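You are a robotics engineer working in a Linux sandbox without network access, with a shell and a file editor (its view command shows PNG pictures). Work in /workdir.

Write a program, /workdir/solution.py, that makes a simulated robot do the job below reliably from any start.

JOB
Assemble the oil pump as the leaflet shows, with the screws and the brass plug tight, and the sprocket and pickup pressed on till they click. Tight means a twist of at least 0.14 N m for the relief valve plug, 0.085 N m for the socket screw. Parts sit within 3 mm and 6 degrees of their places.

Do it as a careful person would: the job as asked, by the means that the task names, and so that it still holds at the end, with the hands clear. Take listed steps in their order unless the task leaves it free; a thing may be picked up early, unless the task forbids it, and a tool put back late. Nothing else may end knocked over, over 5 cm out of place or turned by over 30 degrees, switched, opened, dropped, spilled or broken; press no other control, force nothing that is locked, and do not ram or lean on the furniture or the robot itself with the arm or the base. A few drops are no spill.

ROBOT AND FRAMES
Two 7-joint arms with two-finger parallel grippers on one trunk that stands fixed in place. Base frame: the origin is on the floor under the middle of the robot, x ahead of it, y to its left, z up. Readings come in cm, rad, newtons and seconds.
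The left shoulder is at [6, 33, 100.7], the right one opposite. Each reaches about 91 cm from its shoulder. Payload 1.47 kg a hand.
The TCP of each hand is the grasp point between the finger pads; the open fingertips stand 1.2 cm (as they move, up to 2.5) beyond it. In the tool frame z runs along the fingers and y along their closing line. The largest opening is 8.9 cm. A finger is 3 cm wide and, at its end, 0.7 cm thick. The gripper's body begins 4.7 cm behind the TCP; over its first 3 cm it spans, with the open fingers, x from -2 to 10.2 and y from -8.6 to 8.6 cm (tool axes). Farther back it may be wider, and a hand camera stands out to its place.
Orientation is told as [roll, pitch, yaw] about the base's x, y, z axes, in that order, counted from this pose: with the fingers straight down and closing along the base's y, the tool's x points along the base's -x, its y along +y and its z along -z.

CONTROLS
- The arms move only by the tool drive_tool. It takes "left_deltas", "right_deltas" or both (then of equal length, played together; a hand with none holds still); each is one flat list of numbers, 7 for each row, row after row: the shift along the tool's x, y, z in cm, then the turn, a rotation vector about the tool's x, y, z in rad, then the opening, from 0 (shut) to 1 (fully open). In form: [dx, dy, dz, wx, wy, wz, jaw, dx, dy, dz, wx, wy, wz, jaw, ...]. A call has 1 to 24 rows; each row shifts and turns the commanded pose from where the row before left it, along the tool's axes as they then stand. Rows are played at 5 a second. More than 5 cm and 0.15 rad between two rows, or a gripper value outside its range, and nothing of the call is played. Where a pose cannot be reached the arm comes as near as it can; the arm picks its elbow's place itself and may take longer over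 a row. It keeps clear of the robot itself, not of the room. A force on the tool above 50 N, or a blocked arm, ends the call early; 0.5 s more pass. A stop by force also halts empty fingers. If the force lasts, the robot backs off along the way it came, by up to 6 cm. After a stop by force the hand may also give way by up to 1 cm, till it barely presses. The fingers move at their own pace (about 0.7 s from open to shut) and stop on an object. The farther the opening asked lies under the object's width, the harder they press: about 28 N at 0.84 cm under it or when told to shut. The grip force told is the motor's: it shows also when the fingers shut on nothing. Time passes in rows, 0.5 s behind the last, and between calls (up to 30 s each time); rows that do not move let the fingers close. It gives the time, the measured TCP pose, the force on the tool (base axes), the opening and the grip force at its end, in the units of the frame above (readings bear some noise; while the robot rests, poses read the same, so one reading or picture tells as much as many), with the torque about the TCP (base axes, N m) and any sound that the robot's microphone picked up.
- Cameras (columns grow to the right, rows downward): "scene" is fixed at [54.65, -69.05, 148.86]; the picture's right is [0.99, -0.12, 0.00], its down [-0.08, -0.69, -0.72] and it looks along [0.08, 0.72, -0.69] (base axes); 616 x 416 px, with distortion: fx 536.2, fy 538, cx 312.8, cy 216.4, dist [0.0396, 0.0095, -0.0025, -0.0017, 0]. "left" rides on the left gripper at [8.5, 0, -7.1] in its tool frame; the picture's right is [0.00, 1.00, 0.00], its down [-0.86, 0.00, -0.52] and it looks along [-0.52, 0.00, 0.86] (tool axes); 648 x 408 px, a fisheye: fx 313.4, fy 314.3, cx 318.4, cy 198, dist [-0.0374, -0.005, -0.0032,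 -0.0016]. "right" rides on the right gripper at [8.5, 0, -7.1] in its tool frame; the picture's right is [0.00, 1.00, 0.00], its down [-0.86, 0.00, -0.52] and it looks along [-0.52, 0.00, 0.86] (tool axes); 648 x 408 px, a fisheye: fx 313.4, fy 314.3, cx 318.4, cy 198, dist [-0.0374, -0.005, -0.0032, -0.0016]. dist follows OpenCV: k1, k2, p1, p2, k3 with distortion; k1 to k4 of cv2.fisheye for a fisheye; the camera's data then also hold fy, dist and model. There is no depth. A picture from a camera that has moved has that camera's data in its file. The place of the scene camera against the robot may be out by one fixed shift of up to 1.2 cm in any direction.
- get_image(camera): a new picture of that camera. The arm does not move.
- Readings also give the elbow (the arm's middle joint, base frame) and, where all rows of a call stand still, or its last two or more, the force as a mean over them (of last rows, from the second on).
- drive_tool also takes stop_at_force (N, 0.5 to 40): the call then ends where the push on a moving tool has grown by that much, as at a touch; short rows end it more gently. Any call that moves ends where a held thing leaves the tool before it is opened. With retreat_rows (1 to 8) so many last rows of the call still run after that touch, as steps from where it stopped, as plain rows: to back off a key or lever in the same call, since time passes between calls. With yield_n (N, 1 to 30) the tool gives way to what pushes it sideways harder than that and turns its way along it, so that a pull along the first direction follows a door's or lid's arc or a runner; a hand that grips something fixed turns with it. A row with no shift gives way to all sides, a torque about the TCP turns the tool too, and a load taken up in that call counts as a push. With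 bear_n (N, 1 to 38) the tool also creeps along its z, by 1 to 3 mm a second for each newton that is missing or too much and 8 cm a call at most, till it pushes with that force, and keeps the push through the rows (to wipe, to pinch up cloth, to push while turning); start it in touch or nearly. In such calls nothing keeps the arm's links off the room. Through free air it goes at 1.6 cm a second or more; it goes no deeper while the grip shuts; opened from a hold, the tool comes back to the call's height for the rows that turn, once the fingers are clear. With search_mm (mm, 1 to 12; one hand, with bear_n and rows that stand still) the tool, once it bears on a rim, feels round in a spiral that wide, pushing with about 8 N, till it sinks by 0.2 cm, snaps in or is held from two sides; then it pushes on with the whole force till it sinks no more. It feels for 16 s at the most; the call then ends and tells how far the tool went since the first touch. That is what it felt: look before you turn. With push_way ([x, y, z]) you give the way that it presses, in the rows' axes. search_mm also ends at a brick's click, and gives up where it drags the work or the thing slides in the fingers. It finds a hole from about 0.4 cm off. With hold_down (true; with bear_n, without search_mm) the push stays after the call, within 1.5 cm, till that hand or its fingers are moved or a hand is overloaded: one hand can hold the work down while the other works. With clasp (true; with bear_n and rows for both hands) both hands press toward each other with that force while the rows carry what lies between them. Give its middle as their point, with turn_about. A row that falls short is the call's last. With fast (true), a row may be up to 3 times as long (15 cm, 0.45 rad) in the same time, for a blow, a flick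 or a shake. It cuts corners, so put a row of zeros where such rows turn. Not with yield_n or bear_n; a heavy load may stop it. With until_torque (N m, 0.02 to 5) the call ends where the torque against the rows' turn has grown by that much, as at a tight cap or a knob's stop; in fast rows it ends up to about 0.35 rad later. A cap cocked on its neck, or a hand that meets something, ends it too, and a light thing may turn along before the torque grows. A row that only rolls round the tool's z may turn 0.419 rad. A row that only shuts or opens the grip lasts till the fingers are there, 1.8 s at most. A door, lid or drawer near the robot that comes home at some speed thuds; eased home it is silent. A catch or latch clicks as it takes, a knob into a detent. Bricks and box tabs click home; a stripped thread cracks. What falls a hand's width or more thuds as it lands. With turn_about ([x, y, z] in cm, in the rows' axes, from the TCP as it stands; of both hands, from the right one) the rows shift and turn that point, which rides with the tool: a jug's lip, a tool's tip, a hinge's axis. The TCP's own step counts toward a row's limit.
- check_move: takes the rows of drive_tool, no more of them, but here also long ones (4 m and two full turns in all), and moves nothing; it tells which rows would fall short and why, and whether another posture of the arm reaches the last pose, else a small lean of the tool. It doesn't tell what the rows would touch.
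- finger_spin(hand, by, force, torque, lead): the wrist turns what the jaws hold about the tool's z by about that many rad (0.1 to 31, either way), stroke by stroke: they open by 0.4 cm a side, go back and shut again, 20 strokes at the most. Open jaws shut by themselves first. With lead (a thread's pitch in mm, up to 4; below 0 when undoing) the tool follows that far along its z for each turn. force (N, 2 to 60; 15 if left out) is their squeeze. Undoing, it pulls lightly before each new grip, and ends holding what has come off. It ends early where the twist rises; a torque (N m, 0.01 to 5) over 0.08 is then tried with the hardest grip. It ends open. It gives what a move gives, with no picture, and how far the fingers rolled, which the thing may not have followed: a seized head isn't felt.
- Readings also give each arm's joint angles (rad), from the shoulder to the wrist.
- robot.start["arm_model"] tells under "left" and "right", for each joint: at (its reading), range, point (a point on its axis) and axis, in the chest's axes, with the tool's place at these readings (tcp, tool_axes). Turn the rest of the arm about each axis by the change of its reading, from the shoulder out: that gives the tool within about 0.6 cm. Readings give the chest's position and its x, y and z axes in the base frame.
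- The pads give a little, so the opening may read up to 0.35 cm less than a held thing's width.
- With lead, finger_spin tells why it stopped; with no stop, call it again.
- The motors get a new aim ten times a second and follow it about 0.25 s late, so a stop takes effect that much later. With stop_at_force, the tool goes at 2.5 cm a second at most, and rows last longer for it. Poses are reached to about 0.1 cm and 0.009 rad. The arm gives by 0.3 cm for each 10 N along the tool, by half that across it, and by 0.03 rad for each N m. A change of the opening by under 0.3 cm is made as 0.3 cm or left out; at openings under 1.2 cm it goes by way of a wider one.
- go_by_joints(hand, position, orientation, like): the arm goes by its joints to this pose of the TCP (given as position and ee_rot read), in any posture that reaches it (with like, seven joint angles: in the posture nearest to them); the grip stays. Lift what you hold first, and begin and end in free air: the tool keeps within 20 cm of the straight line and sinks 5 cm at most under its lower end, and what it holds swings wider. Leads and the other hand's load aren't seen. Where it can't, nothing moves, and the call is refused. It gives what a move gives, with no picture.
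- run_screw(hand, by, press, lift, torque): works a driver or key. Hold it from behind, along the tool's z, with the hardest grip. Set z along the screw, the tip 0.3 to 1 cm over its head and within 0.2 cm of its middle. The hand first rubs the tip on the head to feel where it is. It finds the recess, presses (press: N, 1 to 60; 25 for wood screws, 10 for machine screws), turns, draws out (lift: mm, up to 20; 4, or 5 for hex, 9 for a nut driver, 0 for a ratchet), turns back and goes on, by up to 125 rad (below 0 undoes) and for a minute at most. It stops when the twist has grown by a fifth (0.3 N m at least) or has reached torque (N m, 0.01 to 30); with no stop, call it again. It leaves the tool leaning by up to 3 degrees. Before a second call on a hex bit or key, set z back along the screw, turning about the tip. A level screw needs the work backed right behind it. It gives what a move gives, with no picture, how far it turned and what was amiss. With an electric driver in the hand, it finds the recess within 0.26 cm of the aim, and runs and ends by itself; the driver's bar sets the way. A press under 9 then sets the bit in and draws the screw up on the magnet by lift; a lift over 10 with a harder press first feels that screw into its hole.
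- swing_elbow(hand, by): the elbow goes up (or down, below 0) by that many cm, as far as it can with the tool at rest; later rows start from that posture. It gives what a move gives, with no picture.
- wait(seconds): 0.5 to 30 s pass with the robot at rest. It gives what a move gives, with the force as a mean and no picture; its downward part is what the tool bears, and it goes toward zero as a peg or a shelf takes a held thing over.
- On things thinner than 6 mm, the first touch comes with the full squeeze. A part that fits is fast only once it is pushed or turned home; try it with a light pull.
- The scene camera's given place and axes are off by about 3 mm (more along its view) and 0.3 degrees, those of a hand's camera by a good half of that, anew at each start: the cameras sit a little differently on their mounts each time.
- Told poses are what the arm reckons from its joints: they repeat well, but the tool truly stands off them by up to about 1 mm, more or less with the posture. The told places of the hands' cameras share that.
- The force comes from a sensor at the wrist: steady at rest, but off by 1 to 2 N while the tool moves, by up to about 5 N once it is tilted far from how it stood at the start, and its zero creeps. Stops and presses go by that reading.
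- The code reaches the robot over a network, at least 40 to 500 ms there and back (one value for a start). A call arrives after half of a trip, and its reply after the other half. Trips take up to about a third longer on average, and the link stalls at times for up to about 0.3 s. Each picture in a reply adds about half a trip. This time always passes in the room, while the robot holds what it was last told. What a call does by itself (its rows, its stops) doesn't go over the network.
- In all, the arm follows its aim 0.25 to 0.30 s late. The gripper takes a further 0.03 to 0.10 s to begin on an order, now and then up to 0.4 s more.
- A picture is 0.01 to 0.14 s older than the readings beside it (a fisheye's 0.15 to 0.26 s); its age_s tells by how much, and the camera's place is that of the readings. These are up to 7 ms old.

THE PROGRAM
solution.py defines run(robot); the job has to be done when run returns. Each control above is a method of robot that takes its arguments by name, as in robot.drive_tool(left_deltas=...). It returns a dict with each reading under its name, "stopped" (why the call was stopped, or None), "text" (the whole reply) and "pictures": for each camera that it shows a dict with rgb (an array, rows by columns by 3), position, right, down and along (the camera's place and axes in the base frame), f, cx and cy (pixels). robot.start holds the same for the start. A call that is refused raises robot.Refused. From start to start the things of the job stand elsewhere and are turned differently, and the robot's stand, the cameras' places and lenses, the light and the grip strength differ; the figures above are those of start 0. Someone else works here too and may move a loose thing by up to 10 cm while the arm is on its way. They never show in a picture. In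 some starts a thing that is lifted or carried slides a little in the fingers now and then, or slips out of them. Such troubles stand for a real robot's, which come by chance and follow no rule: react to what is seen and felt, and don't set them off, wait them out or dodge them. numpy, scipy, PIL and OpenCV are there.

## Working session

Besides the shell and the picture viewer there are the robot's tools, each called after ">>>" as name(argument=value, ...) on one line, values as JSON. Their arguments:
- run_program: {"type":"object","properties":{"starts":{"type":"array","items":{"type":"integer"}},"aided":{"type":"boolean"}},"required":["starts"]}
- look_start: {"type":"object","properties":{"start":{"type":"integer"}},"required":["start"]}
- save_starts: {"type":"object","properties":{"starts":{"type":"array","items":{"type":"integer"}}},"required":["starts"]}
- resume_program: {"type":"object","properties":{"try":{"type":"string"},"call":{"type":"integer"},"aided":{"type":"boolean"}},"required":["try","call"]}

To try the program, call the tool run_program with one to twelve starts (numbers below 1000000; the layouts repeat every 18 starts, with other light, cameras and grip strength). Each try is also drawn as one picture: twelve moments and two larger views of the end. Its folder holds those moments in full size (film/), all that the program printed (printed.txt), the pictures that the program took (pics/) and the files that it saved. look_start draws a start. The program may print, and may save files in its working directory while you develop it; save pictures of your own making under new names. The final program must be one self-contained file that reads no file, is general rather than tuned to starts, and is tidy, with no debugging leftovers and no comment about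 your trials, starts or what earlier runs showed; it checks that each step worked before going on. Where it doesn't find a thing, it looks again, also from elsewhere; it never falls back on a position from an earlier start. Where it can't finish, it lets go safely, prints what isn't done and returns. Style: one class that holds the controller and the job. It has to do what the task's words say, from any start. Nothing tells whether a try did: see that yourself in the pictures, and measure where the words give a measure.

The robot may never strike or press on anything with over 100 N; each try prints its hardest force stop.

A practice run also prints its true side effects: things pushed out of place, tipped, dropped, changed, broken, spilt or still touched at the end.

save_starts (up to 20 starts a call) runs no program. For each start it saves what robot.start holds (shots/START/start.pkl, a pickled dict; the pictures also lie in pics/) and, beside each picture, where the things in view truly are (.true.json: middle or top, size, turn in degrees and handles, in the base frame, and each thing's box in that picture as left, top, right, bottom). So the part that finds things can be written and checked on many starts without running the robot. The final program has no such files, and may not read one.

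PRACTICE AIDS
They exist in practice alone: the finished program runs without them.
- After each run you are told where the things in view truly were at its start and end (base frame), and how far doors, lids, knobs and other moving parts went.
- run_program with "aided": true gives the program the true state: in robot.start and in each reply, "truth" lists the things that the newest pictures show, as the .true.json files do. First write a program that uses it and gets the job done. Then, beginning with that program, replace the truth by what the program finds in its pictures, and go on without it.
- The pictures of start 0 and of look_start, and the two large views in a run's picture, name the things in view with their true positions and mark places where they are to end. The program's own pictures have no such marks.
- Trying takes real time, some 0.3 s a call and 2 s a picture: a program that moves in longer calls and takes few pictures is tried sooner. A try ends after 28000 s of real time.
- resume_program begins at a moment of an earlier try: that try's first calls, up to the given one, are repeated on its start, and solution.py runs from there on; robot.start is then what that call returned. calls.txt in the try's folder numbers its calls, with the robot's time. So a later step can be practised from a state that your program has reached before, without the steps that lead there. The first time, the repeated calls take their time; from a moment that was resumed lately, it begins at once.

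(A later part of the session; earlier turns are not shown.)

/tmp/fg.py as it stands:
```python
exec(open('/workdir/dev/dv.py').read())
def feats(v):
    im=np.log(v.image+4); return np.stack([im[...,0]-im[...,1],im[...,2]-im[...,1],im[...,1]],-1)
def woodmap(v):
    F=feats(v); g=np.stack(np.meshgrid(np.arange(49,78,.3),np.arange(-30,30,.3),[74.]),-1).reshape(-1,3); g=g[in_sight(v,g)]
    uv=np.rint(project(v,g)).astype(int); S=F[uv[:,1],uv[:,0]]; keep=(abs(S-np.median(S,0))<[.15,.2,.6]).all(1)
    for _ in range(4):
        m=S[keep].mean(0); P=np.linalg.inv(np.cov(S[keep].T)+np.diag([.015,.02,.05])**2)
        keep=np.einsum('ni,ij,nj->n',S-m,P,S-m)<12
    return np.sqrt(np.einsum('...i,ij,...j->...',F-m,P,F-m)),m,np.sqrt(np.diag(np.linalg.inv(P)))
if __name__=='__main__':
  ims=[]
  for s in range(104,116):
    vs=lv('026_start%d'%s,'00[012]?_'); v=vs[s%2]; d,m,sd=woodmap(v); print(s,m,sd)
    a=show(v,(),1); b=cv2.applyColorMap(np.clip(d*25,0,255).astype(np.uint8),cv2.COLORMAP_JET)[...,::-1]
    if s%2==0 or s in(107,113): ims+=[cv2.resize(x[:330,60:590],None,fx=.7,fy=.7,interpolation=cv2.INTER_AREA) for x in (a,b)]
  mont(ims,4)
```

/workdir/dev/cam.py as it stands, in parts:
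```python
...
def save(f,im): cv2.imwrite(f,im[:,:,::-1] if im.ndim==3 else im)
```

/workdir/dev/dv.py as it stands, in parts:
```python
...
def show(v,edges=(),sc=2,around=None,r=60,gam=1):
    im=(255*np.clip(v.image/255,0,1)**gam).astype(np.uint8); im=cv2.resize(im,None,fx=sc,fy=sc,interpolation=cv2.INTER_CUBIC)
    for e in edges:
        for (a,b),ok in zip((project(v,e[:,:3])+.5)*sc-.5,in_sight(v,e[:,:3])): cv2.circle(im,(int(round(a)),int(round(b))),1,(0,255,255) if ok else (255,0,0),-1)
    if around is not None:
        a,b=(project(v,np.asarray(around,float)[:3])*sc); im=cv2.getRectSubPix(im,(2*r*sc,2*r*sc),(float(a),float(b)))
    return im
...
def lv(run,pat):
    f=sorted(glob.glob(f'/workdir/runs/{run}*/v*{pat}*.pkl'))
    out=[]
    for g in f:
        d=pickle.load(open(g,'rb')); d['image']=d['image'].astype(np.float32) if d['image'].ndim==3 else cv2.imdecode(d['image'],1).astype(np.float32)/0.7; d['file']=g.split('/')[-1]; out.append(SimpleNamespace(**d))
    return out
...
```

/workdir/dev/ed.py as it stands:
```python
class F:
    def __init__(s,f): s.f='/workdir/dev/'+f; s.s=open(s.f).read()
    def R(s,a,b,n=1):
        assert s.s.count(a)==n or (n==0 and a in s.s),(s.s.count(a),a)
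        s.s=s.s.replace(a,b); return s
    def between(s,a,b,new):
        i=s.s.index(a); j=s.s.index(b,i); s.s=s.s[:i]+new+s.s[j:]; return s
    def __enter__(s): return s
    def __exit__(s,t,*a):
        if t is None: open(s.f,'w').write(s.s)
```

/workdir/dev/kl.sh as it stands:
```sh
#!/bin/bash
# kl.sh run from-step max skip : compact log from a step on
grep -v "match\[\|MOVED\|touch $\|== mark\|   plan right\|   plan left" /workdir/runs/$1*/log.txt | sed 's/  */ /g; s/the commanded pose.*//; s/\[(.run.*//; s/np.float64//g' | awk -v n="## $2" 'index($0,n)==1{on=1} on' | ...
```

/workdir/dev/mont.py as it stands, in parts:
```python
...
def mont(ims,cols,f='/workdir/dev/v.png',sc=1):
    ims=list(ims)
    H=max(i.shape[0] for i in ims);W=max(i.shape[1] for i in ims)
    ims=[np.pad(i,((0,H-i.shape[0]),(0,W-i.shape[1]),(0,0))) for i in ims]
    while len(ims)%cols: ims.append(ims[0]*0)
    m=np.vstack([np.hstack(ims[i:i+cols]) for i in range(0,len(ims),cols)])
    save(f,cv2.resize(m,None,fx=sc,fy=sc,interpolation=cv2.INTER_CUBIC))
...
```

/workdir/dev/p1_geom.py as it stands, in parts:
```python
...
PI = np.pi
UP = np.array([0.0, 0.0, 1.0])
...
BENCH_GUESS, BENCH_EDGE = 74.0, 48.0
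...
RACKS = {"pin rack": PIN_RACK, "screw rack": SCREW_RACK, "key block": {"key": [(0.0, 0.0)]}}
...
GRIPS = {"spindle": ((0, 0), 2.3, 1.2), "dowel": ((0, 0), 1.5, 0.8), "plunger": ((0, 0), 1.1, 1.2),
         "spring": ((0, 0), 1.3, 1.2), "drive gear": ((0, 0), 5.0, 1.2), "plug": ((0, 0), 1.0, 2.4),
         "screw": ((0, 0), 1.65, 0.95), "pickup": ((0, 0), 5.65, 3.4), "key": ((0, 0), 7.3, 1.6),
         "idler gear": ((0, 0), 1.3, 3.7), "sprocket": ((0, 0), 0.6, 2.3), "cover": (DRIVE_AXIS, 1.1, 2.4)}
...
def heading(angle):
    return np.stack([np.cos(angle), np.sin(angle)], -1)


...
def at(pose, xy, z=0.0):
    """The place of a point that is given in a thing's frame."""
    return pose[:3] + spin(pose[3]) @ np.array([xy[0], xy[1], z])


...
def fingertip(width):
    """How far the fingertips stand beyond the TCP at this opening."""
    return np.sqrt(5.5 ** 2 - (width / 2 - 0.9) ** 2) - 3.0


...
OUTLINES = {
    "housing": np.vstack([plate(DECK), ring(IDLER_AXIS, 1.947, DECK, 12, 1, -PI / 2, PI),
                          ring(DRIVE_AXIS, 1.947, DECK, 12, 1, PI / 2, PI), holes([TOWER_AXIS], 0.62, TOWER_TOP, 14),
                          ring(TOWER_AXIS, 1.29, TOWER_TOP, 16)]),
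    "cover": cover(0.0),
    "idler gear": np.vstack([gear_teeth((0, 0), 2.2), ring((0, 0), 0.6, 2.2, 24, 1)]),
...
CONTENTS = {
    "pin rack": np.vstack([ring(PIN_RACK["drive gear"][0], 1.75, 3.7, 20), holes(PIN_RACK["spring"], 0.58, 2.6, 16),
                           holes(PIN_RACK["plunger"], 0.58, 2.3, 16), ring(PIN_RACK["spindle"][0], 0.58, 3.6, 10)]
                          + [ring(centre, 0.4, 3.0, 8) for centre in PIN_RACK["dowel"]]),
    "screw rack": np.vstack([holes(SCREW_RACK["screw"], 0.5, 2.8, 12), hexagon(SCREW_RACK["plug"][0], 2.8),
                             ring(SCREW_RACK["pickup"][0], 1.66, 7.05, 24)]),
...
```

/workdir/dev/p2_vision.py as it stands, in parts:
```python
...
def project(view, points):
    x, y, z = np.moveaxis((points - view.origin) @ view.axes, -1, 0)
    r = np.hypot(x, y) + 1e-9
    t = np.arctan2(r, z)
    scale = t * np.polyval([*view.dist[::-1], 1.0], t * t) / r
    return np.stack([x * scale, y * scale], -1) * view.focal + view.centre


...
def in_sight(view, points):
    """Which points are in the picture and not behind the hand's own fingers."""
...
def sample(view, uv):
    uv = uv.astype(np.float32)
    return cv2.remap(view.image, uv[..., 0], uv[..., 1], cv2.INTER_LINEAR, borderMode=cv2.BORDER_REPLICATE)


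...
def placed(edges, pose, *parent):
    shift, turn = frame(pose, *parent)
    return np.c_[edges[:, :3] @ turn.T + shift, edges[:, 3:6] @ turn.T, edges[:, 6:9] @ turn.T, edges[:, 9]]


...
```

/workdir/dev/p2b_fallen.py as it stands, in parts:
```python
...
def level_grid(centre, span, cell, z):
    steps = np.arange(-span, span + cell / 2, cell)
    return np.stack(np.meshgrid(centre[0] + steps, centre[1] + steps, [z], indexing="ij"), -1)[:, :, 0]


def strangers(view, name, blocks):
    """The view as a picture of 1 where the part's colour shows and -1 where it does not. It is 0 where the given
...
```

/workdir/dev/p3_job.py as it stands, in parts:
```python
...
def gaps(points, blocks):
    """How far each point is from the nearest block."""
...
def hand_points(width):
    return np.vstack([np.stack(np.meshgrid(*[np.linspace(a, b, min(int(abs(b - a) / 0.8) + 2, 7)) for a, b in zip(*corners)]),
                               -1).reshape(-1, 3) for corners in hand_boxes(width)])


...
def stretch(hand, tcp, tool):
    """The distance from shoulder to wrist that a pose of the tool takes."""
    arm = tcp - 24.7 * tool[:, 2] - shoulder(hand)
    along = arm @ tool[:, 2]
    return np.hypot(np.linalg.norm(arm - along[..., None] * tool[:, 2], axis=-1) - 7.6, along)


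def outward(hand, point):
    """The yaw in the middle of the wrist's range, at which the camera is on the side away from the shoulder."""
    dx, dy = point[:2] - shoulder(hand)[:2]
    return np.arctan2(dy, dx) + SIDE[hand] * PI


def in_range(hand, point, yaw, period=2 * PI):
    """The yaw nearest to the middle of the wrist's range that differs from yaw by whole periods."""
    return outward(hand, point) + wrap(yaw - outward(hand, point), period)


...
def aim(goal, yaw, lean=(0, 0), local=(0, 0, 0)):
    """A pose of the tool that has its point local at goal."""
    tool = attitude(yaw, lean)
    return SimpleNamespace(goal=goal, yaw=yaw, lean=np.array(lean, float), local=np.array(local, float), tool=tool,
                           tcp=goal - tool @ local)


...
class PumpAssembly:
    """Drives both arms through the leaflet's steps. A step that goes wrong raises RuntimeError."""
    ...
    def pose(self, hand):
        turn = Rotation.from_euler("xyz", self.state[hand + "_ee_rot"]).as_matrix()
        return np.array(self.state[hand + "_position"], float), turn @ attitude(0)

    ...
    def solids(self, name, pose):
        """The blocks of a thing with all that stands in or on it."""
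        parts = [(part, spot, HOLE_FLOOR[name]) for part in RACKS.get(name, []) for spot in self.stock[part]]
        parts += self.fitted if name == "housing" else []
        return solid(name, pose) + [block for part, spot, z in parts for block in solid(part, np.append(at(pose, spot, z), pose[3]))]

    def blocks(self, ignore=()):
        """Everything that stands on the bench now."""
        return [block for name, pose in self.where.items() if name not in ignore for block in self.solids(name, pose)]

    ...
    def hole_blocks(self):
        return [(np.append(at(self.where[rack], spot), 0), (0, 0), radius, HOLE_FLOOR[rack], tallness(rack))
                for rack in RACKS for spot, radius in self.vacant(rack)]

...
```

```bash
cd /workdir/dev && cat > t.py <<'EOF'
from dv import *
v=lv('041_start129','0982')[0]
j=PumpAssembly(SimpleNamespace(start={})); j.where=dict(v.where); j.stock=v.stock; j.fitted=v.fitted
print(j.where); print(j.stock)
hand,name='right','sprocket'
(axis, height, width), pose = GRIPS[name], j.where[name]
goal, others, body = at(pose, axis, height), j.blocks([name]), hand_points(width + 1.2)
for turn in np.arange(24) * PI / 12:
    yaw = in_range(hand, goal, pose[3] + turn); aside=yaw - outward(hand, goal)
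    if abs(aside)>1.4: continue
    print('%.2f'%aside,end=': ')
    for tilt in np.radians([0, 15, 25, 32, 38]):
        plan = aim(goal + UP * 0.7 * np.sin(tilt), yaw, -tilt * heading(yaw), [-0.8 * (tilt > 0), 0, fingertip(width)])
        print('%.1f/%.2f'%(max(stretch(hand, plan.tcp + [[0, 0, 0], [0, 0, 7]], plan.tool)), gaps(plan.tcp + body @ plan.tool.T, others).min()),end='  ')
    print()
v=lv('041_start129','1056')[0]
im=show(v,[placed(np.vstack([CONTENTS['key block'],OUTLINES['key block']]),v.where['key block'])],2)
save(im) if 0 else mont([im],1)
EOF
python3 t.py
```

```text
{'housing': array([60.306, -0.94 , 73.848, -1.607]), 'screw rack': array([ 61.436, -23.509,  73.859,  -0.003]), 'pin rack': array([61.457, 18.546, 74.032, -0.025]), 'key block': array([ 75.479, -26.459,  73.967,  -0.003]), 'sprocket': array([ 79.37 , -17.49 ,  73.891,  -0.041])}
{'spindle': [], 'dowel': [], 'drive gear': [], 'spring': [], 'plunger': [], 'screw': [], 'plug': [], 'pickup': [(2.4, -0.4)], 'key': [(0.0, 0.0)]}
-1.30: 67.9/-0.28  66.3/-0.03  65.5/-0.25  65.0/0.83  64.8/1.24  
-1.03: 67.9/0.30  64.8/0.35  62.8/0.40  61.6/0.30  61.0/0.59  
-0.77: 67.9/0.43  63.5/0.54  60.5/0.61  58.9/0.54  57.7/0.65  
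-0.51: 67.9/0.31  62.4/0.30  58.8/0.37  56.8/0.30  55.3/0.36  
-0.25: 67.9/0.58  61.8/-0.39  57.8/-0.42  55.6/-0.03  54.0/-0.42  
0.01: 67.9/0.27  61.6/0.09  57.5/-0.25  55.2/-0.19  53.6/-0.20  
0.27: 67.9/1.24  61.9/-0.29  57.9/0.12  55.6/0.03  54.1/-0.05  
0.54: 67.9/1.87  62.5/0.22  58.9/-0.47  56.9/-0.57  55.5/-0.71  
0.80: 67.9/2.09  63.6/0.37  60.7/-0.19  59.1/-0.24  58.0/-0.65  
1.06: 67.9/1.88  64.9/0.21  63.0/-0.50  61.9/-0.75  61.3/-0.71  
1.32: 67.9/1.25  66.5/-0.08  65.7/-0.19  65.4/-0.18  65.2/-0.31  
```

View /workdir/dev/v.png

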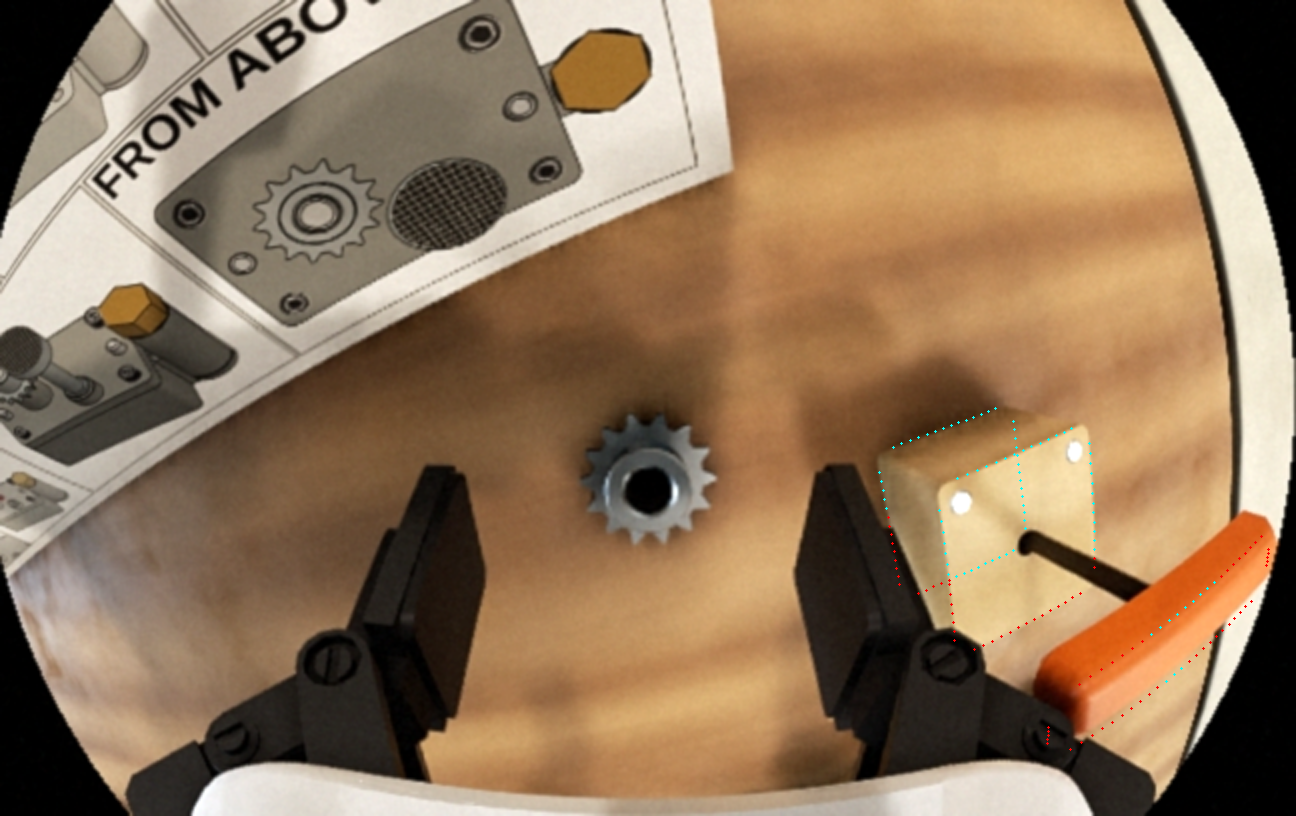

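```bash
cd /workdir/dev && cat > t.py <<'EOF'
from dv import *
from PIL import Image
ims=[]
for f,box in (('041_start129/film/03_205s.png',None),('041_start129/film/11_1964s.png',None),('041_start129/film/02_129s.png',None),('041_start129/film/07_951s.png',None)):
    im=np.array(Image.open('/workdir/runs/'+f).convert('RGB')); print(im.shape); ims.append(im)
def crop(im,x,y,r=80): return cv2.resize(im[max(y-r,0):max(y-r,0)+2*r,x-r:x+r],None,fx=3,fy=3,interpolation=cv2.INTER_CUBIC)
mont([crop(ims[0],310,110),crop(ims[0],290,330),crop(ims[1],420,220),crop(ims[2],340,170),crop(ims[3],340,160)],3)
EOF
python3 t.py
```

```text
(400, 640, 3)
(400, 640, 3)
(400, 640, 3)
(400, 640, 3)
```

View /workdir/dev/v.png

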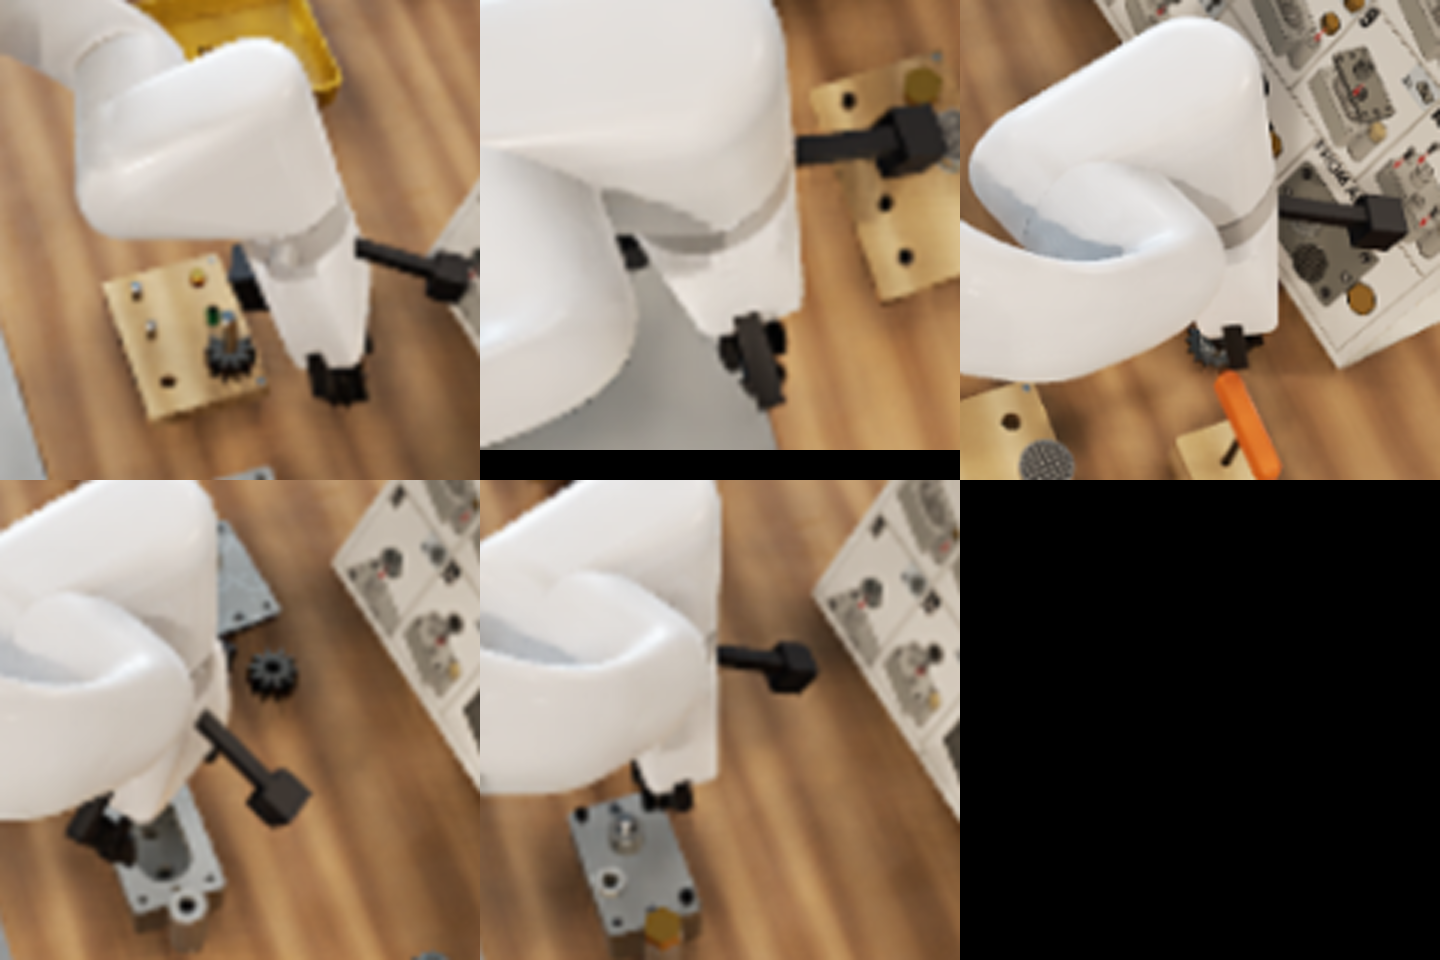

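```bash
cd /workdir/dev && grep -A75 "## fit dowel 1" ../runs/041_start127/log.txt | grep -v "touch $\|== mark" | sed 's/  */ /g' | cut -c1-170 | head -60
```

```text
## fit dowel 1
 match[282] pin rack 1.0 [61.5 18.54 74.03 0.01] 0.98 1.37
 grip left dowel 0.8 [-0.11 -0.23 0.86] [-0.84 0. 4. ]
 true[290 505s] dowel [-0. 0.05 0.05] tilt 2 w 0.8 F 27.8
 match[295] housing 1.0 [60.05 -1.13 73.97 -1.56] 0.96 1.33
 press 14 0.0 3.17 -> 2.64 [ 1.9 -1.1 -1. ]
 inserted housing 0.76 of 0.80 calls 15 [-0.01 -0.01]
 [325 555s] drive_tool stopped in row 3 (left hand): the arm was blocked 
 press 42 0.0 4.98 -> 4.81 [-0.33 0.17 41.03]
 excess 0.01
## fit dowel 2
 MOVED[328 559s] pump housing [60.1 -2.5 76.7] [61.1 2.2 76.7]
 MOVED[328 559s] idler gear [60.2 -2.8 76.3] [61.1 1.9 76.3]
 match[330] pin rack 1.0 [61.53 18.56 74.02 0.01] 0.97 1.36
 grip left dowel 0.8 [-0.08 0.03 0.54] [-0.03 0.01 3.94]
 true[338 569s] dowel [-0.03 0. 0.02] tilt 1 w 0.8 F 27.2
 [341 575s] drive_tool stopped in row 10 (left hand): the held thing left the tool 
 travel left [60.02 3.28 82.31] 2.08 [-0.01 0. ] at [59.78 4.46 84.47] (np.float64(4.71920980737967), array([-0.01, 0.01])) [0.579, 0.6, -0.115, 1.567, 0.073, 0.988, 2.02
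!! fit dowel 2: the dowel slipped out of the left hand (341) [('run', 1889), ('fit_dowel', 1545), ('insert', 1852), ('insert', 1445), ('approach', 874), ('travel', 1869),
 match[351] housing 1.0 [60.99 -0.13 73.95 -1.61] 0.22 0.31
 match[351] housing 11.0 [61.15 3.6 73.93 -1.61] 0.93 1.37
 match[355] cover 1.0 [83.42 10.09 74.01 4.96] 0.93 1.36
 match[359] sprocket 1.0 [ 73.05 -12.54 73.93 -0.06] 0.76 1.02
 round[371] dowel [59.78 4.46 75. ] 0.46 [58.85 -2.81 74.37] tilt 90 TRUE ([61.0, -0.9, 77.6], 2)
 round[381] dowel [58.85 -2.81 74.37] 0.54 [58.95 -2.76 74.4 ] tilt 92 TRUE ([61.0, -0.9, 77.6], 2)
 plan_pick left None 12s
 plan_pick right None 13s
!! fit dowel 2: the dowel lies where no hand gets at it (381) [('run', 1888), ('regroup', 1418), ('recover', 1376)]
 match[391] housing 1.0 [61.24 3.63 73.96 -1.61] 0.97 1.42
 match[394] cover 1.0 [83.43 10.14 74.02 4.95] 0.91 1.38
 match[398] sprocket 1.0 [ 73.05 -12.5 73.93 -0.06] 0.79 1.05
 round[410] dowel [58.95 -2.76 75. ] 0.57 [59.05 -2.78 74.35] tilt 90 TRUE ([61.0, -0.9, 77.6], 2)
 round[420] dowel [59.05 -2.78 74.35] 0.60 [59.07 -2.83 74.35] tilt 90 TRUE ([61.0, -0.9, 77.6], 2)
 plan_pick left None 13s
 plan_pick right None 14s
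!! fit dowel 2: the dowel lies where no hand gets at it (420) [('run', 1888), ('regroup', 1418), ('recover', 1376)]
 match[430] housing 1.0 [61.22 3.62 73.99 -1.61] 0.95 1.40
 match[433] cover 1.0 [83.41 10.09 74.01 4.95] 0.91 1.38
 match[437] sprocket 1.0 [ 73.06 -12.5 73.93 0.39] 0.73 0.98
 round[449] dowel [59.07 -2.83 75. ] 0.58 [59.03 -2.74 74.36] tilt 90 TRUE ([61.0, -0.9, 77.6], 2)
 round[459] dowel [59.03 -2.74 74.36] 0.60 [59.01 -2.8 74.35] tilt 90 TRUE ([61.0, -0.9, 77.6], 2)
 plan_pick left None 13s
 plan_pick right None 14s
!! fit dowel 2: the dowel lies where no hand gets at it (459) [('run', 1888), ('regroup', 1418), ('recover', 1376)]
 match[469] housing 1.0 [61.25 3.62 73.96 -1.61] 0.95 1.40
 match[472] cover 1.0 [83.44 10.13 73.99 4.96] 0.91 1.38
 match[476] sprocket 1.0 [ 73.05 -12.52 73.93 0.39] 0.79 1.05
 round[488] dowel [59.01 -2.8 75. ] 0.52 [59.07 -2.81 74.35] tilt 90 TRUE ([61.0, -0.9, 77.6], 2)
 round[498] dowel [59.07 -2.81 74.35] 0.61 [59.04 -2.77 74.35] tilt 90 TRUE ([61.0, -0.9, 77.6], 2)
 plan_pick left None 13s
 plan_pick right None 15s
!! fit dowel 2: the dowel lies where no hand gets at it (498) [('run', 1888), ('regroup', 1418), ('recover', 1376)]
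 match[508] housing 1.0 [61.27 3.61 73.96 -1.61] 0.97 1.42
 match[511] cover 1.0 [83.42 10.1 74. 4.96] 0.93 1.41
 match[515] sprocket 1.0 [ 73.05 -12.51 73.93 -0.06] 0.81 1.08
 round[527] dowel [59.04 -2.77 75. ] 0.59 [59. -2.77 74.35] tilt 90 TRUE ([61.0, -0.9, 77.6], 2)
 round[537] dowel [59. -2.77 74.35] 0.60 [59.06 -2.83 74.35] tilt 90 TRUE ([61.0, -0.9, 77.6], 2)
 plan_pick left None 11s
 plan_pick right None 15s
!! fit dowel 2: the dowel lies where no hand gets at it (537) [('run', 1888), ('regroup', 1418), ('recover', 1376)]
```

```bash
cd /workdir/dev && for s in 123 124 126 128 130 131 132 133 134; do echo "== $s"; W=330 ./kl.sh 041_start$s "tighten screw 1" 40 0 | awk '/press on the sprocket/{exit} {print}' | grep -v "^ gauged\|^ tip" | tr '\n' ' ' | sed 's/T[0-9]*\[[^]]*\]t[0-9]*//g; s/## tighten screw/|/g; s/  */ /g' | cut -c1-900; echo; done
```

```text
== 123
| 1 grip right key 1.56 [ 0.12 -1.54 0.21] [-0.41 0.04 9.88] STOP 4.46 -0.10 -0.02 -0.02 0.07 0.08 0.10 0.12 0.18 twist True 9 z 4.47 | 2 STOP 4.63 -0.03 -0.04 -0.01 0.07 0.07 0.10 0.09 0.15 twist True 9 z 4.63 | 3 STOP 4.48 -0.10 -0.03 -0.03 0.07 0.07 0.11 0.11 0.12 0.17 twist True 10 z 4.50 | 4 STOP 4.44 -0.10 -0.03 -0.04 0.04 0.06 0.08 0.10 0.13 0.16 twist True 10 z 4.45 ## put the key back inserted key block 3.43 of 3.45 calls 6 [-0.04 -0.06] excess -0.16 

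== 124
| 1 grip right key 1.56 [-0.12 -0.34 0.1 ] [-0.33 0.07 9.74] STOP 4.39 -0.08 0.01 0.00 0.03 0.13 0.15 twist True 7 z 4.39 | 2 STOP 4.46 -0.10 0.01 0.01 0.07 0.13 0.15 twist True 7 z 4.46 | 3 STOP 4.44 -0.03 0.01 0.01 0.06 0.14 0.11 0.14 0.18 twist True 9 z 4.40 | 4 STOP 4.38 -0.07 0.00 0.00 0.10 0.15 twist True 6 z 4.36 ## put the key back inserted key block 3.40 of 3.45 calls 5 [-0.06 -0.03] excess 0.02 

== 126
| 1 grip right key 1.56 [ 0.43 -0.56 -0.1 ] [-0.41 -0.02 9.83] STOP 4.45 -0.08 0.00 -0.01 0.10 0.12 0.14 0.14 0.18 twist True 9 z 4.45 | 2 STOP 4.52 -0.08 0.00 0.00 0.06 0.12 0.13 0.16 twist True 8 z 4.52 | 3 STOP 4.4 -0.06 0.01 0.00 0.08 0.08 0.11 0.14 0.15 twist True 9 z 4.39 | 4 STOP 4.44 -0.06 0.01 0.00 0.09 0.11 0.12 0.13 0.16 twist True 9 z 4.42 ## put the key back inserted key block 3.43 of 3.45 calls 4 [-0.01 -0.12] excess -0.10 

== 128
| 1 grip right key 1.56 [1.25 0.27 0. ] [-0.39 0.04 9.72] STOP 4.45 -0.07 -0.01 0.01 0.00 0.12 0.13 0.16 twist True 8 z 4.44 | 2 STOP 4.55 -0.06 0.00 0.00 0.09 0.11 0.12 0.14 0.15 twist True 9 z 4.54 | 3 STOP 4.46 -0.09 0.00 -0.01 0.04 0.11 0.14 0.15 twist True 8 z 4.46 | 4 STOP 4.45 -0.07 -0.01 -0.01 0.08 0.10 0.11 0.17 twist True 8 z 4.48 ## put the key back inserted key block 3.45 of 3.45 calls 5 [-0.03 -0.17] excess -0.17 

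== 130
| 1 grip right key 1.56 [-1.26 -0.58 -1.06] [-0.39 -0.02 9.85] STOP 4.51 -0.07 0.00 0.01 0.01 0.12 0.13 0.16 twist True 8 z 4.51 | 2 STOP 4.66 -0.08 0.01 0.01 0.01 0.12 0.14 0.16 twist True 8 z 4.66 | 3 STOP 4.5 -0.08 0.01 0.01 0.00 0.13 0.15 twist True 7 z 4.49 | 4 STOP 4.43 -0.07 0.01 0.01 0.01 0.11 0.13 0.15 twist True 8 z 4.42 ## put the key back inserted key block 3.40 of 3.45 calls 4 [ 0.05 -0.03] excess -0.10 

== 131
| 1 grip right key 1.55 [ 0.49 0.25 -0.44] [-0.37 0.01 9.83] STOP 4.51 -0.08 -0.02 -0.02 0.03 0.10 0.12 0.15 twist True 8 z 4.51 | 2 STOP 4.53 -0.02 -0.01 -0.01 0.09 0.11 0.12 0.14 true[868 1623s] key [ 0.14 0.15 -0.05] tilt 2 w 1.55 F 28.0 0.16 twist True 9 z 4.56 | 3 STOP 4.52 -0.09 -0.01 -0.01 -0.02 0.13 0.13 0.15 twist True 8 z 4.54 | 4 5.32 STOP 4.47 -0.01 -0.01 -0.01 0.00 0.10 0.14 0.14 0.17 twist True 9 z 4.51 ## put the key back inserted key block 3.50 of 3.45 calls 4 [ 0.01 -0.03] excess 0.04 

== 132
| 1 grip right key 1.56 [-0.8 0.46 0.09] [-0.37 -0.02 9.78] 4.83 4.81 STOP 4.42 0.01 0.01 0.00 0.01 0.10 0.12 0.15 0.18 twist True 9 z 4.57 | 2 STOP 4.56 -0.08 0.01 0.00 0.09 0.12 0.15 twist True 7 z 4.55 | 3 STOP 4.42 -0.07 0.00 0.01 0.05 0.13 0.14 0.15 twist True 8 z 4.41 | 4 STOP 4.39 -0.06 0.01 0.01 -0.01 0.13 0.12 0.14 0.16 twist True 9 z 4.42 ## put the key back inserted key block 3.42 of 3.45 calls 5 [ 0.02 -0.02] excess -0.04 

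== 133
| 1 grip right key 1.56 [-0.02 -0.21 -1.11] [-0.42 0.03 9.82] 4.83 4.84 4.72 STOP 4.42 -0.07 0.01 0.01 0.01 0.15 twist True 6 z 4.42 | 2 STOP 4.46 -0.01 0.01 0.01 0.01 0.12 0.15 twist True 7 z 4.46 | 3 STOP 4.39 0.02 0.01 0.02 0.07 0.11 0.13 0.16 0.17 twist True 9 z 4.41 | 4 STOP 4.37 0.00 0.00 0.02 0.01 0.15 twist True 6 z 4.44 ## put the key back inserted key block 3.48 of 3.45 calls 4 [-0.03 0.02] excess -0.19 

== 134
| 1 grip right key 1.57 [0.31 0.92 0.11] [-0.38 -0.01 9.79] STOP 4.5 -0.06 0.01 0.01 0.03 0.11 0.12 0.15 twist True 8 z 4.50 | 2 STOP 4.53 -0.07 0.01 0.01 0.09 0.12 0.14 0.16 twist True 8 z 4.53 | 3 STOP 4.49 -0.04 0.01 0.01 0.01 0.11 0.14 0.17 twist True 8 z 4.47 | 4 STOP 4.46 0.01 0.01 0.10 0.10 0.12 0.14 0.17 twist True 8 z 4.44 ## put the key back inserted key block 3.46 of 3.45 calls 4 [ 0.04 -0.08] excess -0.08 
```

```bash
cd /workdir/dev && cat > t.py <<'EOF'
from dv import *
V=[v for v in lv('041_start127','round') if 360<int(v.file[1:5])<382]
j=PumpAssembly(SimpleNamespace(start={})); v=V[0]; j.where=dict(v.where); j.stock=v.stock; j.fitted=v.fitted
known = j.hole_blocks() + [block for thing, pose in j.where.items() for block in j.solids(thing, pose)[thing in RACKS:]]
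ims=[];ms=[]
for v in V:
    c=np.array([60,2.,75]) if v is V[0] or v is V[1] or v is V[2] else np.array([59,-2.8,75.])
    ims.append(show(v,[],1,c,115,0.8)); m=strangers(v,'dowel',known); m.image=np.dstack([(m.image+1)*127]*3); ms.append(show(m,[],1,c,115))
mont(ims+ms,6)
EOF
python3 t.py
```

```text
(no output)
```

View /workdir/dev/v.png

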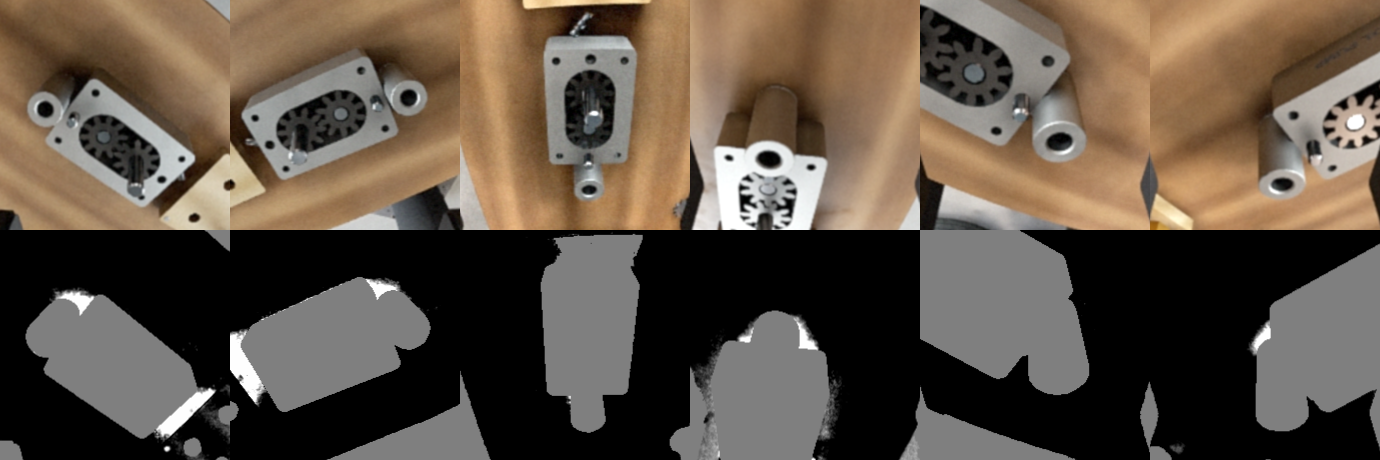

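```bash
cd /workdir/dev && cat fg.py | head -40; cat > t.py <<'EOF'
from dv import *
import matplotlib; matplotlib.use('Agg')
EOF
python3 t.py; ls ../runs/*/v*round* | sed 's/.*runs.//; s/\/v[0-9]*_/ /' | sort | uniq -c | awk '{printf "%s %s %s %s %s; ",$1,$2,$3,$4,$5}' | sed 's/.pkl//g; s/_start/_/g; s/round//g'
```

```text
exec(open('/workdir/dev/ff.py').read().split("if __name__")[0])
import re
def cases(run):
    out=[]; fs=sorted(glob.glob(f'/workdir/runs/{run}/v*round*.pkl')); ns=np.array([int(f.split('/')[-1][1:5]) for f in fs]); drop=None
    for l in open(f'/workdir/runs/{run}/log.txt'):
        if l.startswith('DROP') or l.startswith('!!'): drop=0 if l[0]=='D' else 99
        m=re.match(r'\s+round\[(\d+)\] ([a-z ]+) \[([^\]]*)\]',l)
        if m:
            k=int(np.flatnonzero(ns==int(m[1]))[0]); drop=(drop or 0)+1
            out.append(SimpleNamespace(run=run,n=int(m[1]),name=m[2],place=np.array(m[3].split(),float),files=fs[k-2:k+1],close='round9' in fs[k],idx=drop))
    return out
def views(c):
    vs=[]
    for g in c.files:
        d=pickle.load(open(g,'rb')); d['image']=cv2.imdecode(d['image'],1).astype(np.float32)/0.7; vs.append(SimpleNamespace(**d))
    return vs
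def maskim(m): return np.repeat((m.image[...,None]+1)*110,3,2).astype(np.uint8)

def judge(c):
    vs=views(c); ms,j=setup(vs,c.name); span=3.0 if c.close else 16
    T={}
    for v in vs:
        for t in v.truth or []: T[t['name'],tuple(np.round(t['centre']))]=t
    ss=seeds(ms,c.name,c.place,span,int(span/3)+1)
    if c.name in RACK_OF:
        h=at(j.where[RACK_OF[c.name]],j.home(c.name),0.7+tallness(c.name)/2)
        if abs(h-c.place)[:2].max()<span: ss.append(h)
    stock=[at(j.where[RACK_OF[n]],s) for n in j.stock for s in j.stock[n]]
    own=[t for t in T.values() if t['name']==TN.get(c.name,c.name) and t['centre'][2]>70 and min([np.linalg.norm((t['centre']-s)[:2]) for s in stock]+[9])>.5]
    oth=[t for t in T.values() if t not in own and t['name']!='pump housing' and min([np.linalg.norm((t['centre']-s)[:2]) for s in stock]+[9])>.5 and not any(np.linalg.norm((t['centre']-p[:3])[:2])<1.5 for p in j.where.values())]
    c.true=[t for t in own if abs(t['centre']-c.place)[:2].max()<span]; c.good=[]; c.bad=[]
    for s in ss:
        f=silhouette_fit(ms,c.name,s,j.relief(s)); f.centre=f.origin+f.axes[:,2]*tallness(c.name)/2; f.tilt=np.degrees(np.arccos(f.axes[2,2]))
        t=min(own,key=lambda t:np.linalg.norm(f.centre-t['centre']),default=None)
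        if t and np.linalg.norm(f.centre-t['centre'])<1.5: f.t=t; c.good.append(f)
        elif not any(np.linalg.norm((f.centre-t['centre'])[:2])<1+max(t['size'])/2 for t in oth): c.bad.append(f)
    g=max(c.good,key=lambda f:f.merit,default=None); b=max(c.bad,key=lambda f:f.merit,default=None)
    return '%s %d %s %s'%(c.run[-3:],c.n,c.name,'C' if c.close else 'W')+(' ok %.2f e%.2f t%.0f/%d'%(g.merit,np.linalg.norm(g.centre-g.t['centre']),g.tilt,g.t['tilt']) if g else ' MISS %s t%d'%(c.true[0]['centre'],c.true[0]['tilt']) if c.true else '')+(' bad %.2f %s'%(b.merit,b.centre.round(0).astype(int)) if b and b.merit>0.35 else '')
if __name__=='__main__':
    from multiprocessing import Pool
18 029_117 17 dowel ; 21 029_117 17 drive gear; 6 029_117 17 idler gear; 45 029_117 17 key ; 207 029_117 17 pickup ; 6 029_117 17 plug ; 90 029_117 17 plunger ; 48 029_117 17 screw ; 51 029_117 17 spindle ; 9 029_117 17 spring ; 3 029_117 17 sprocket ; 15 029_117 9 dowel ; 9 029_117 9 drive gear; 3 029_117 9 idler gear; 9 029_117 9 key ; 54 029_117 9 pickup ; 6 029_117 9 plug ; 27 029_117 9 plunger ; 12 029_117 9 screw ; 21 029_117 9 spindle ; 9 029_117 9 spring ; 3 029_117 9 sprocket ; 6 029_118 17 cover ; 27 029_118 17 dowel ; 42 029_118 17 drive gear; 36 029_118 17 key ; 99 029_118 17 pickup ; 51 029_118 17 plug ; 21 029_118 17 plunger ; 51 029_118 17 screw ; 6 029_118 17 spindle ; 69 029_118 17 spring ; 6 029_118 17 sprocket ; 6 029_118 9 cover ; 27 029_118 9 dowel ; 15 029_118 9 drive gear; 9 029_118 9 key ; 36 029_118 9 pickup ; 51 029_118 9 plug ; 15 029_118 9 plunger ; 27 029_118 9 screw ; 6 029_118 9 spindle ; 6 029_118 9 spring ; 3 029_118 9 sprocket ; 3 030_105 17 screw ; 3 030_105 9 screw ; 12 030_109 17 spindle ; 12 030_109 9 spindle ; 15 032_105 17 key ; 6 032_105 9 key ;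 27 034_105 17 key ; 3 034_105 17 pickup ; 24 034_105 9 key ; 3 034_105 9 pickup ; 105 035_106 17 key ; 12 035_106 9 key ; 15 035_107 17 key ; 9 035_107 17 screw ; 3 035_107 17 spring ; 15 035_107 9 key ; 6 035_107 9 screw ; 3 035_107 9 spring ; 21 035_108 17 key ; 18 035_108 17 screw ; 6 035_108 17 spindle ; 18 035_108 9 key ; 18 035_108 9 screw ; 6 035_108 9 spindle ; 108 035_112 17 key ; 3 035_112 9 key ; 105 035_113 17 idler gear; 3 035_114 17 idler gear; 105 035_114 17 key ; 3 035_114 17 screw ; 3 035_114 9 idler gear; 3 035_114 9 screw ; 3 035_115 17 key ; 3 035_115 9 key ; 3 035_121 17 key ; 3 035_121 9 key ; 12 039_107 17 key ; 12 039_107 9 key ; 15 041_127 17 dowel ; 3 041_127 17 drive gear; 15 041_127 9 dowel ; 3 041_127 9 drive gear; 6 041_129 17 sprocket ; 6 041_129 9 sprocket ; 9 041_130 17 drive gear; 6 041_130 17 spring ; 9 041_130 9 drive gear; 6 041_130 9 spring ; 3 041_131 17 dowel ; 3 041_131 9 dowel ; Traceback (most recent call last):
  File "/workdir/dev/t.py", line 2, in <module>
    import matplotlib; matplotlib.use('Agg')
    ^^^^^^^^^^^^^^^^^
ModuleNotFoundError: No module named 'matplotlib'
```

```bash
cd /workdir/dev && tail -4 fg.py; cat > t.py <<'EOF'
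from dv import *
TN = {'spindle': 'idler spindle', 'dowel': 'dowel pin', 'screw': 'socket screw','sprocket': 'drive sprocket', 'pickup': 'oil pickup','drive gear':'drive gear','idler gear':'idler gear'}
def chan(view):
    light = np.log(view.image + 4)
    colour = light - light[..., 1:2] * np.float32([1, 0, 1])
    bench = np.vstack([level_grid((62, y), 12, 0.5, BENCH_GUESS) for y in (-14, 14)])
    wood = sample(SimpleNamespace(image=colour), project(view, bench))[in_sight(view, bench)]
    return colour - np.median(wood, 0)
def st(px):
    d=px[(px[:,1]<-1.25)]
    if len(d)<5: return 'dark 0/%d'%len(px)
    return 'dark %d/%d bright %.2f red %s blue %s'%(len(d),len(px),np.median(d[:,1]),np.percentile(d[:,0],[10,50,90]).round(2),np.percentile(d[:,2],[10,50,90]).round(2))
V=[v for v in lv('041_start127','round') if 360<int(v.file[1:5])<382]
for v in V:
    c=chan(v); j=PumpAssembly(SimpleNamespace(start={})); j.where=dict(v.where); j.stock=v.stock; j.fitted=v.fitted
    known = j.hole_blocks() + [block for thing, pose in j.where.items() for block in j.solids(thing, pose)[thing in RACKS:]]
    m=strangers(v,'dowel',known).image; u=project(v,np.array([60.5,-2.5,74])); Y,X=np.mgrid[:m.shape[0],:m.shape[1]]
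    print('shadow',st(c[(m>0.3)&(np.hypot(X-u[0],Y-u[1])<50)]))
for run in ('029_start117','029_start118','030_start105','030_start109','035_start107','035_start108','035_start114','041_start127','041_start130','041_start131'):
    acc={}
    for v in lv(run,'round9')[::2]:
        name=v.file[13:-4]
        if name not in TN: continue
        ts=[t for t in v.truth or [] if t['name']==TN[name] and 73<t['centre'][2]<77.2 and t['tilt']>30]
        for t in ts:
            p=np.array(t['centre']); 
            if not in_sight(v,p[None])[0]: continue
            u=project(v,p); r=0.3*313/np.linalg.norm(p-v.origin)*(3 if 'gear' in name else 1); c=chan(v); Y,X=np.mgrid[:c.shape[0],:c.shape[1]]
            acc.setdefault(name,[]).append(c[np.hypot(X-u[0],Y-u[1])<r])
    for n,a in acc.items(): print(run[4:],n,st(np.vstack(a)))
EOF
python3 t.py
```

```text
    from multiprocessing import Pool
    cs=[c for r in sys.argv[2:] for c in cases(r) if c.idx<=int(sys.argv[1])]
    print(len(cs))
    with Pool(2) as p: print(' | '.join(r for r in p.map(judge,cs,1) if r[-2:] not in(' W',' C')))
shadow dark 327/327 bright -1.84 red [0.17 0.28 0.41] blue [-0.5  -0.29  0.05]
shadow dark 260/260 bright -1.64 red [0.17 0.25 0.37] blue [-0.46 -0.31 -0.19]
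shadow dark 8/8 bright -1.39 red [0.3  0.3  0.34] blue [-0.7  -0.52 -0.3 ]
shadow dark 357/357 bright -1.62 red [0.22 0.3  0.39] blue [-0.59 -0.42 -0.31]
shadow dark 0/0
shadow dark 214/214 bright -1.63 red [0.16 0.23 0.31] blue [-0.38 -0.24 -0.14]
start117 spindle dark 0/446
start118 spindle dark 0/205
start118 drive gear dark 104/591 bright -1.63 red [-0.09  0.    0.11] blue [-0.12 -0.    0.11]
start118 dowel dark 0/342
start118 pickup dark 0/194
start109 spindle dark 0/431
start108 spindle dark 0/220
start108 screw dark 224/257 bright -2.69 red [-0.3   0.04  0.31] blue [-0.17  0.14  0.45]
start127 dowel dark 20/424 bright -1.32 red [-0.22 -0.14 -0.1 ] blue [0.11 0.15 0.19]
start130 drive gear dark 259/1765 bright -1.50 red [-0.12  0.03  0.25] blue [-0.37  0.07  0.23]
```

```bash
cd /workdir/dev && nproc && R="029_start117 029_start118 030_start105 030_start109 035_start107 035_start108 035_start114 041_start127 041_start130 041_start131" && time python3 fg.py 2 $R > before.txt; python3 - <<'EOF'
from ed import F
with F('p2b_fallen.py') as f:
    f.R("""(-bright - 1.25) / 0.2)""","""np.minimum((-bright - 1.25) / 0.2, (blue - red + 0.33) / 0.1))""")
EOF
python3 fg.py 2 $R > after.txt; diff <(tr '|' '\n' < before.txt) <(tr '|' '\n' < after.txt) | grep '^[<>]' | sort -k2,3 -s | cut -c1-110 | head -120
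```

```text
2
Still running in the background as job /tmp/bash_jobs.1000/21ee90838d7d (pid 11861).
real	6m51.624s
user	11m49.420s
sys	0m47.704s
```

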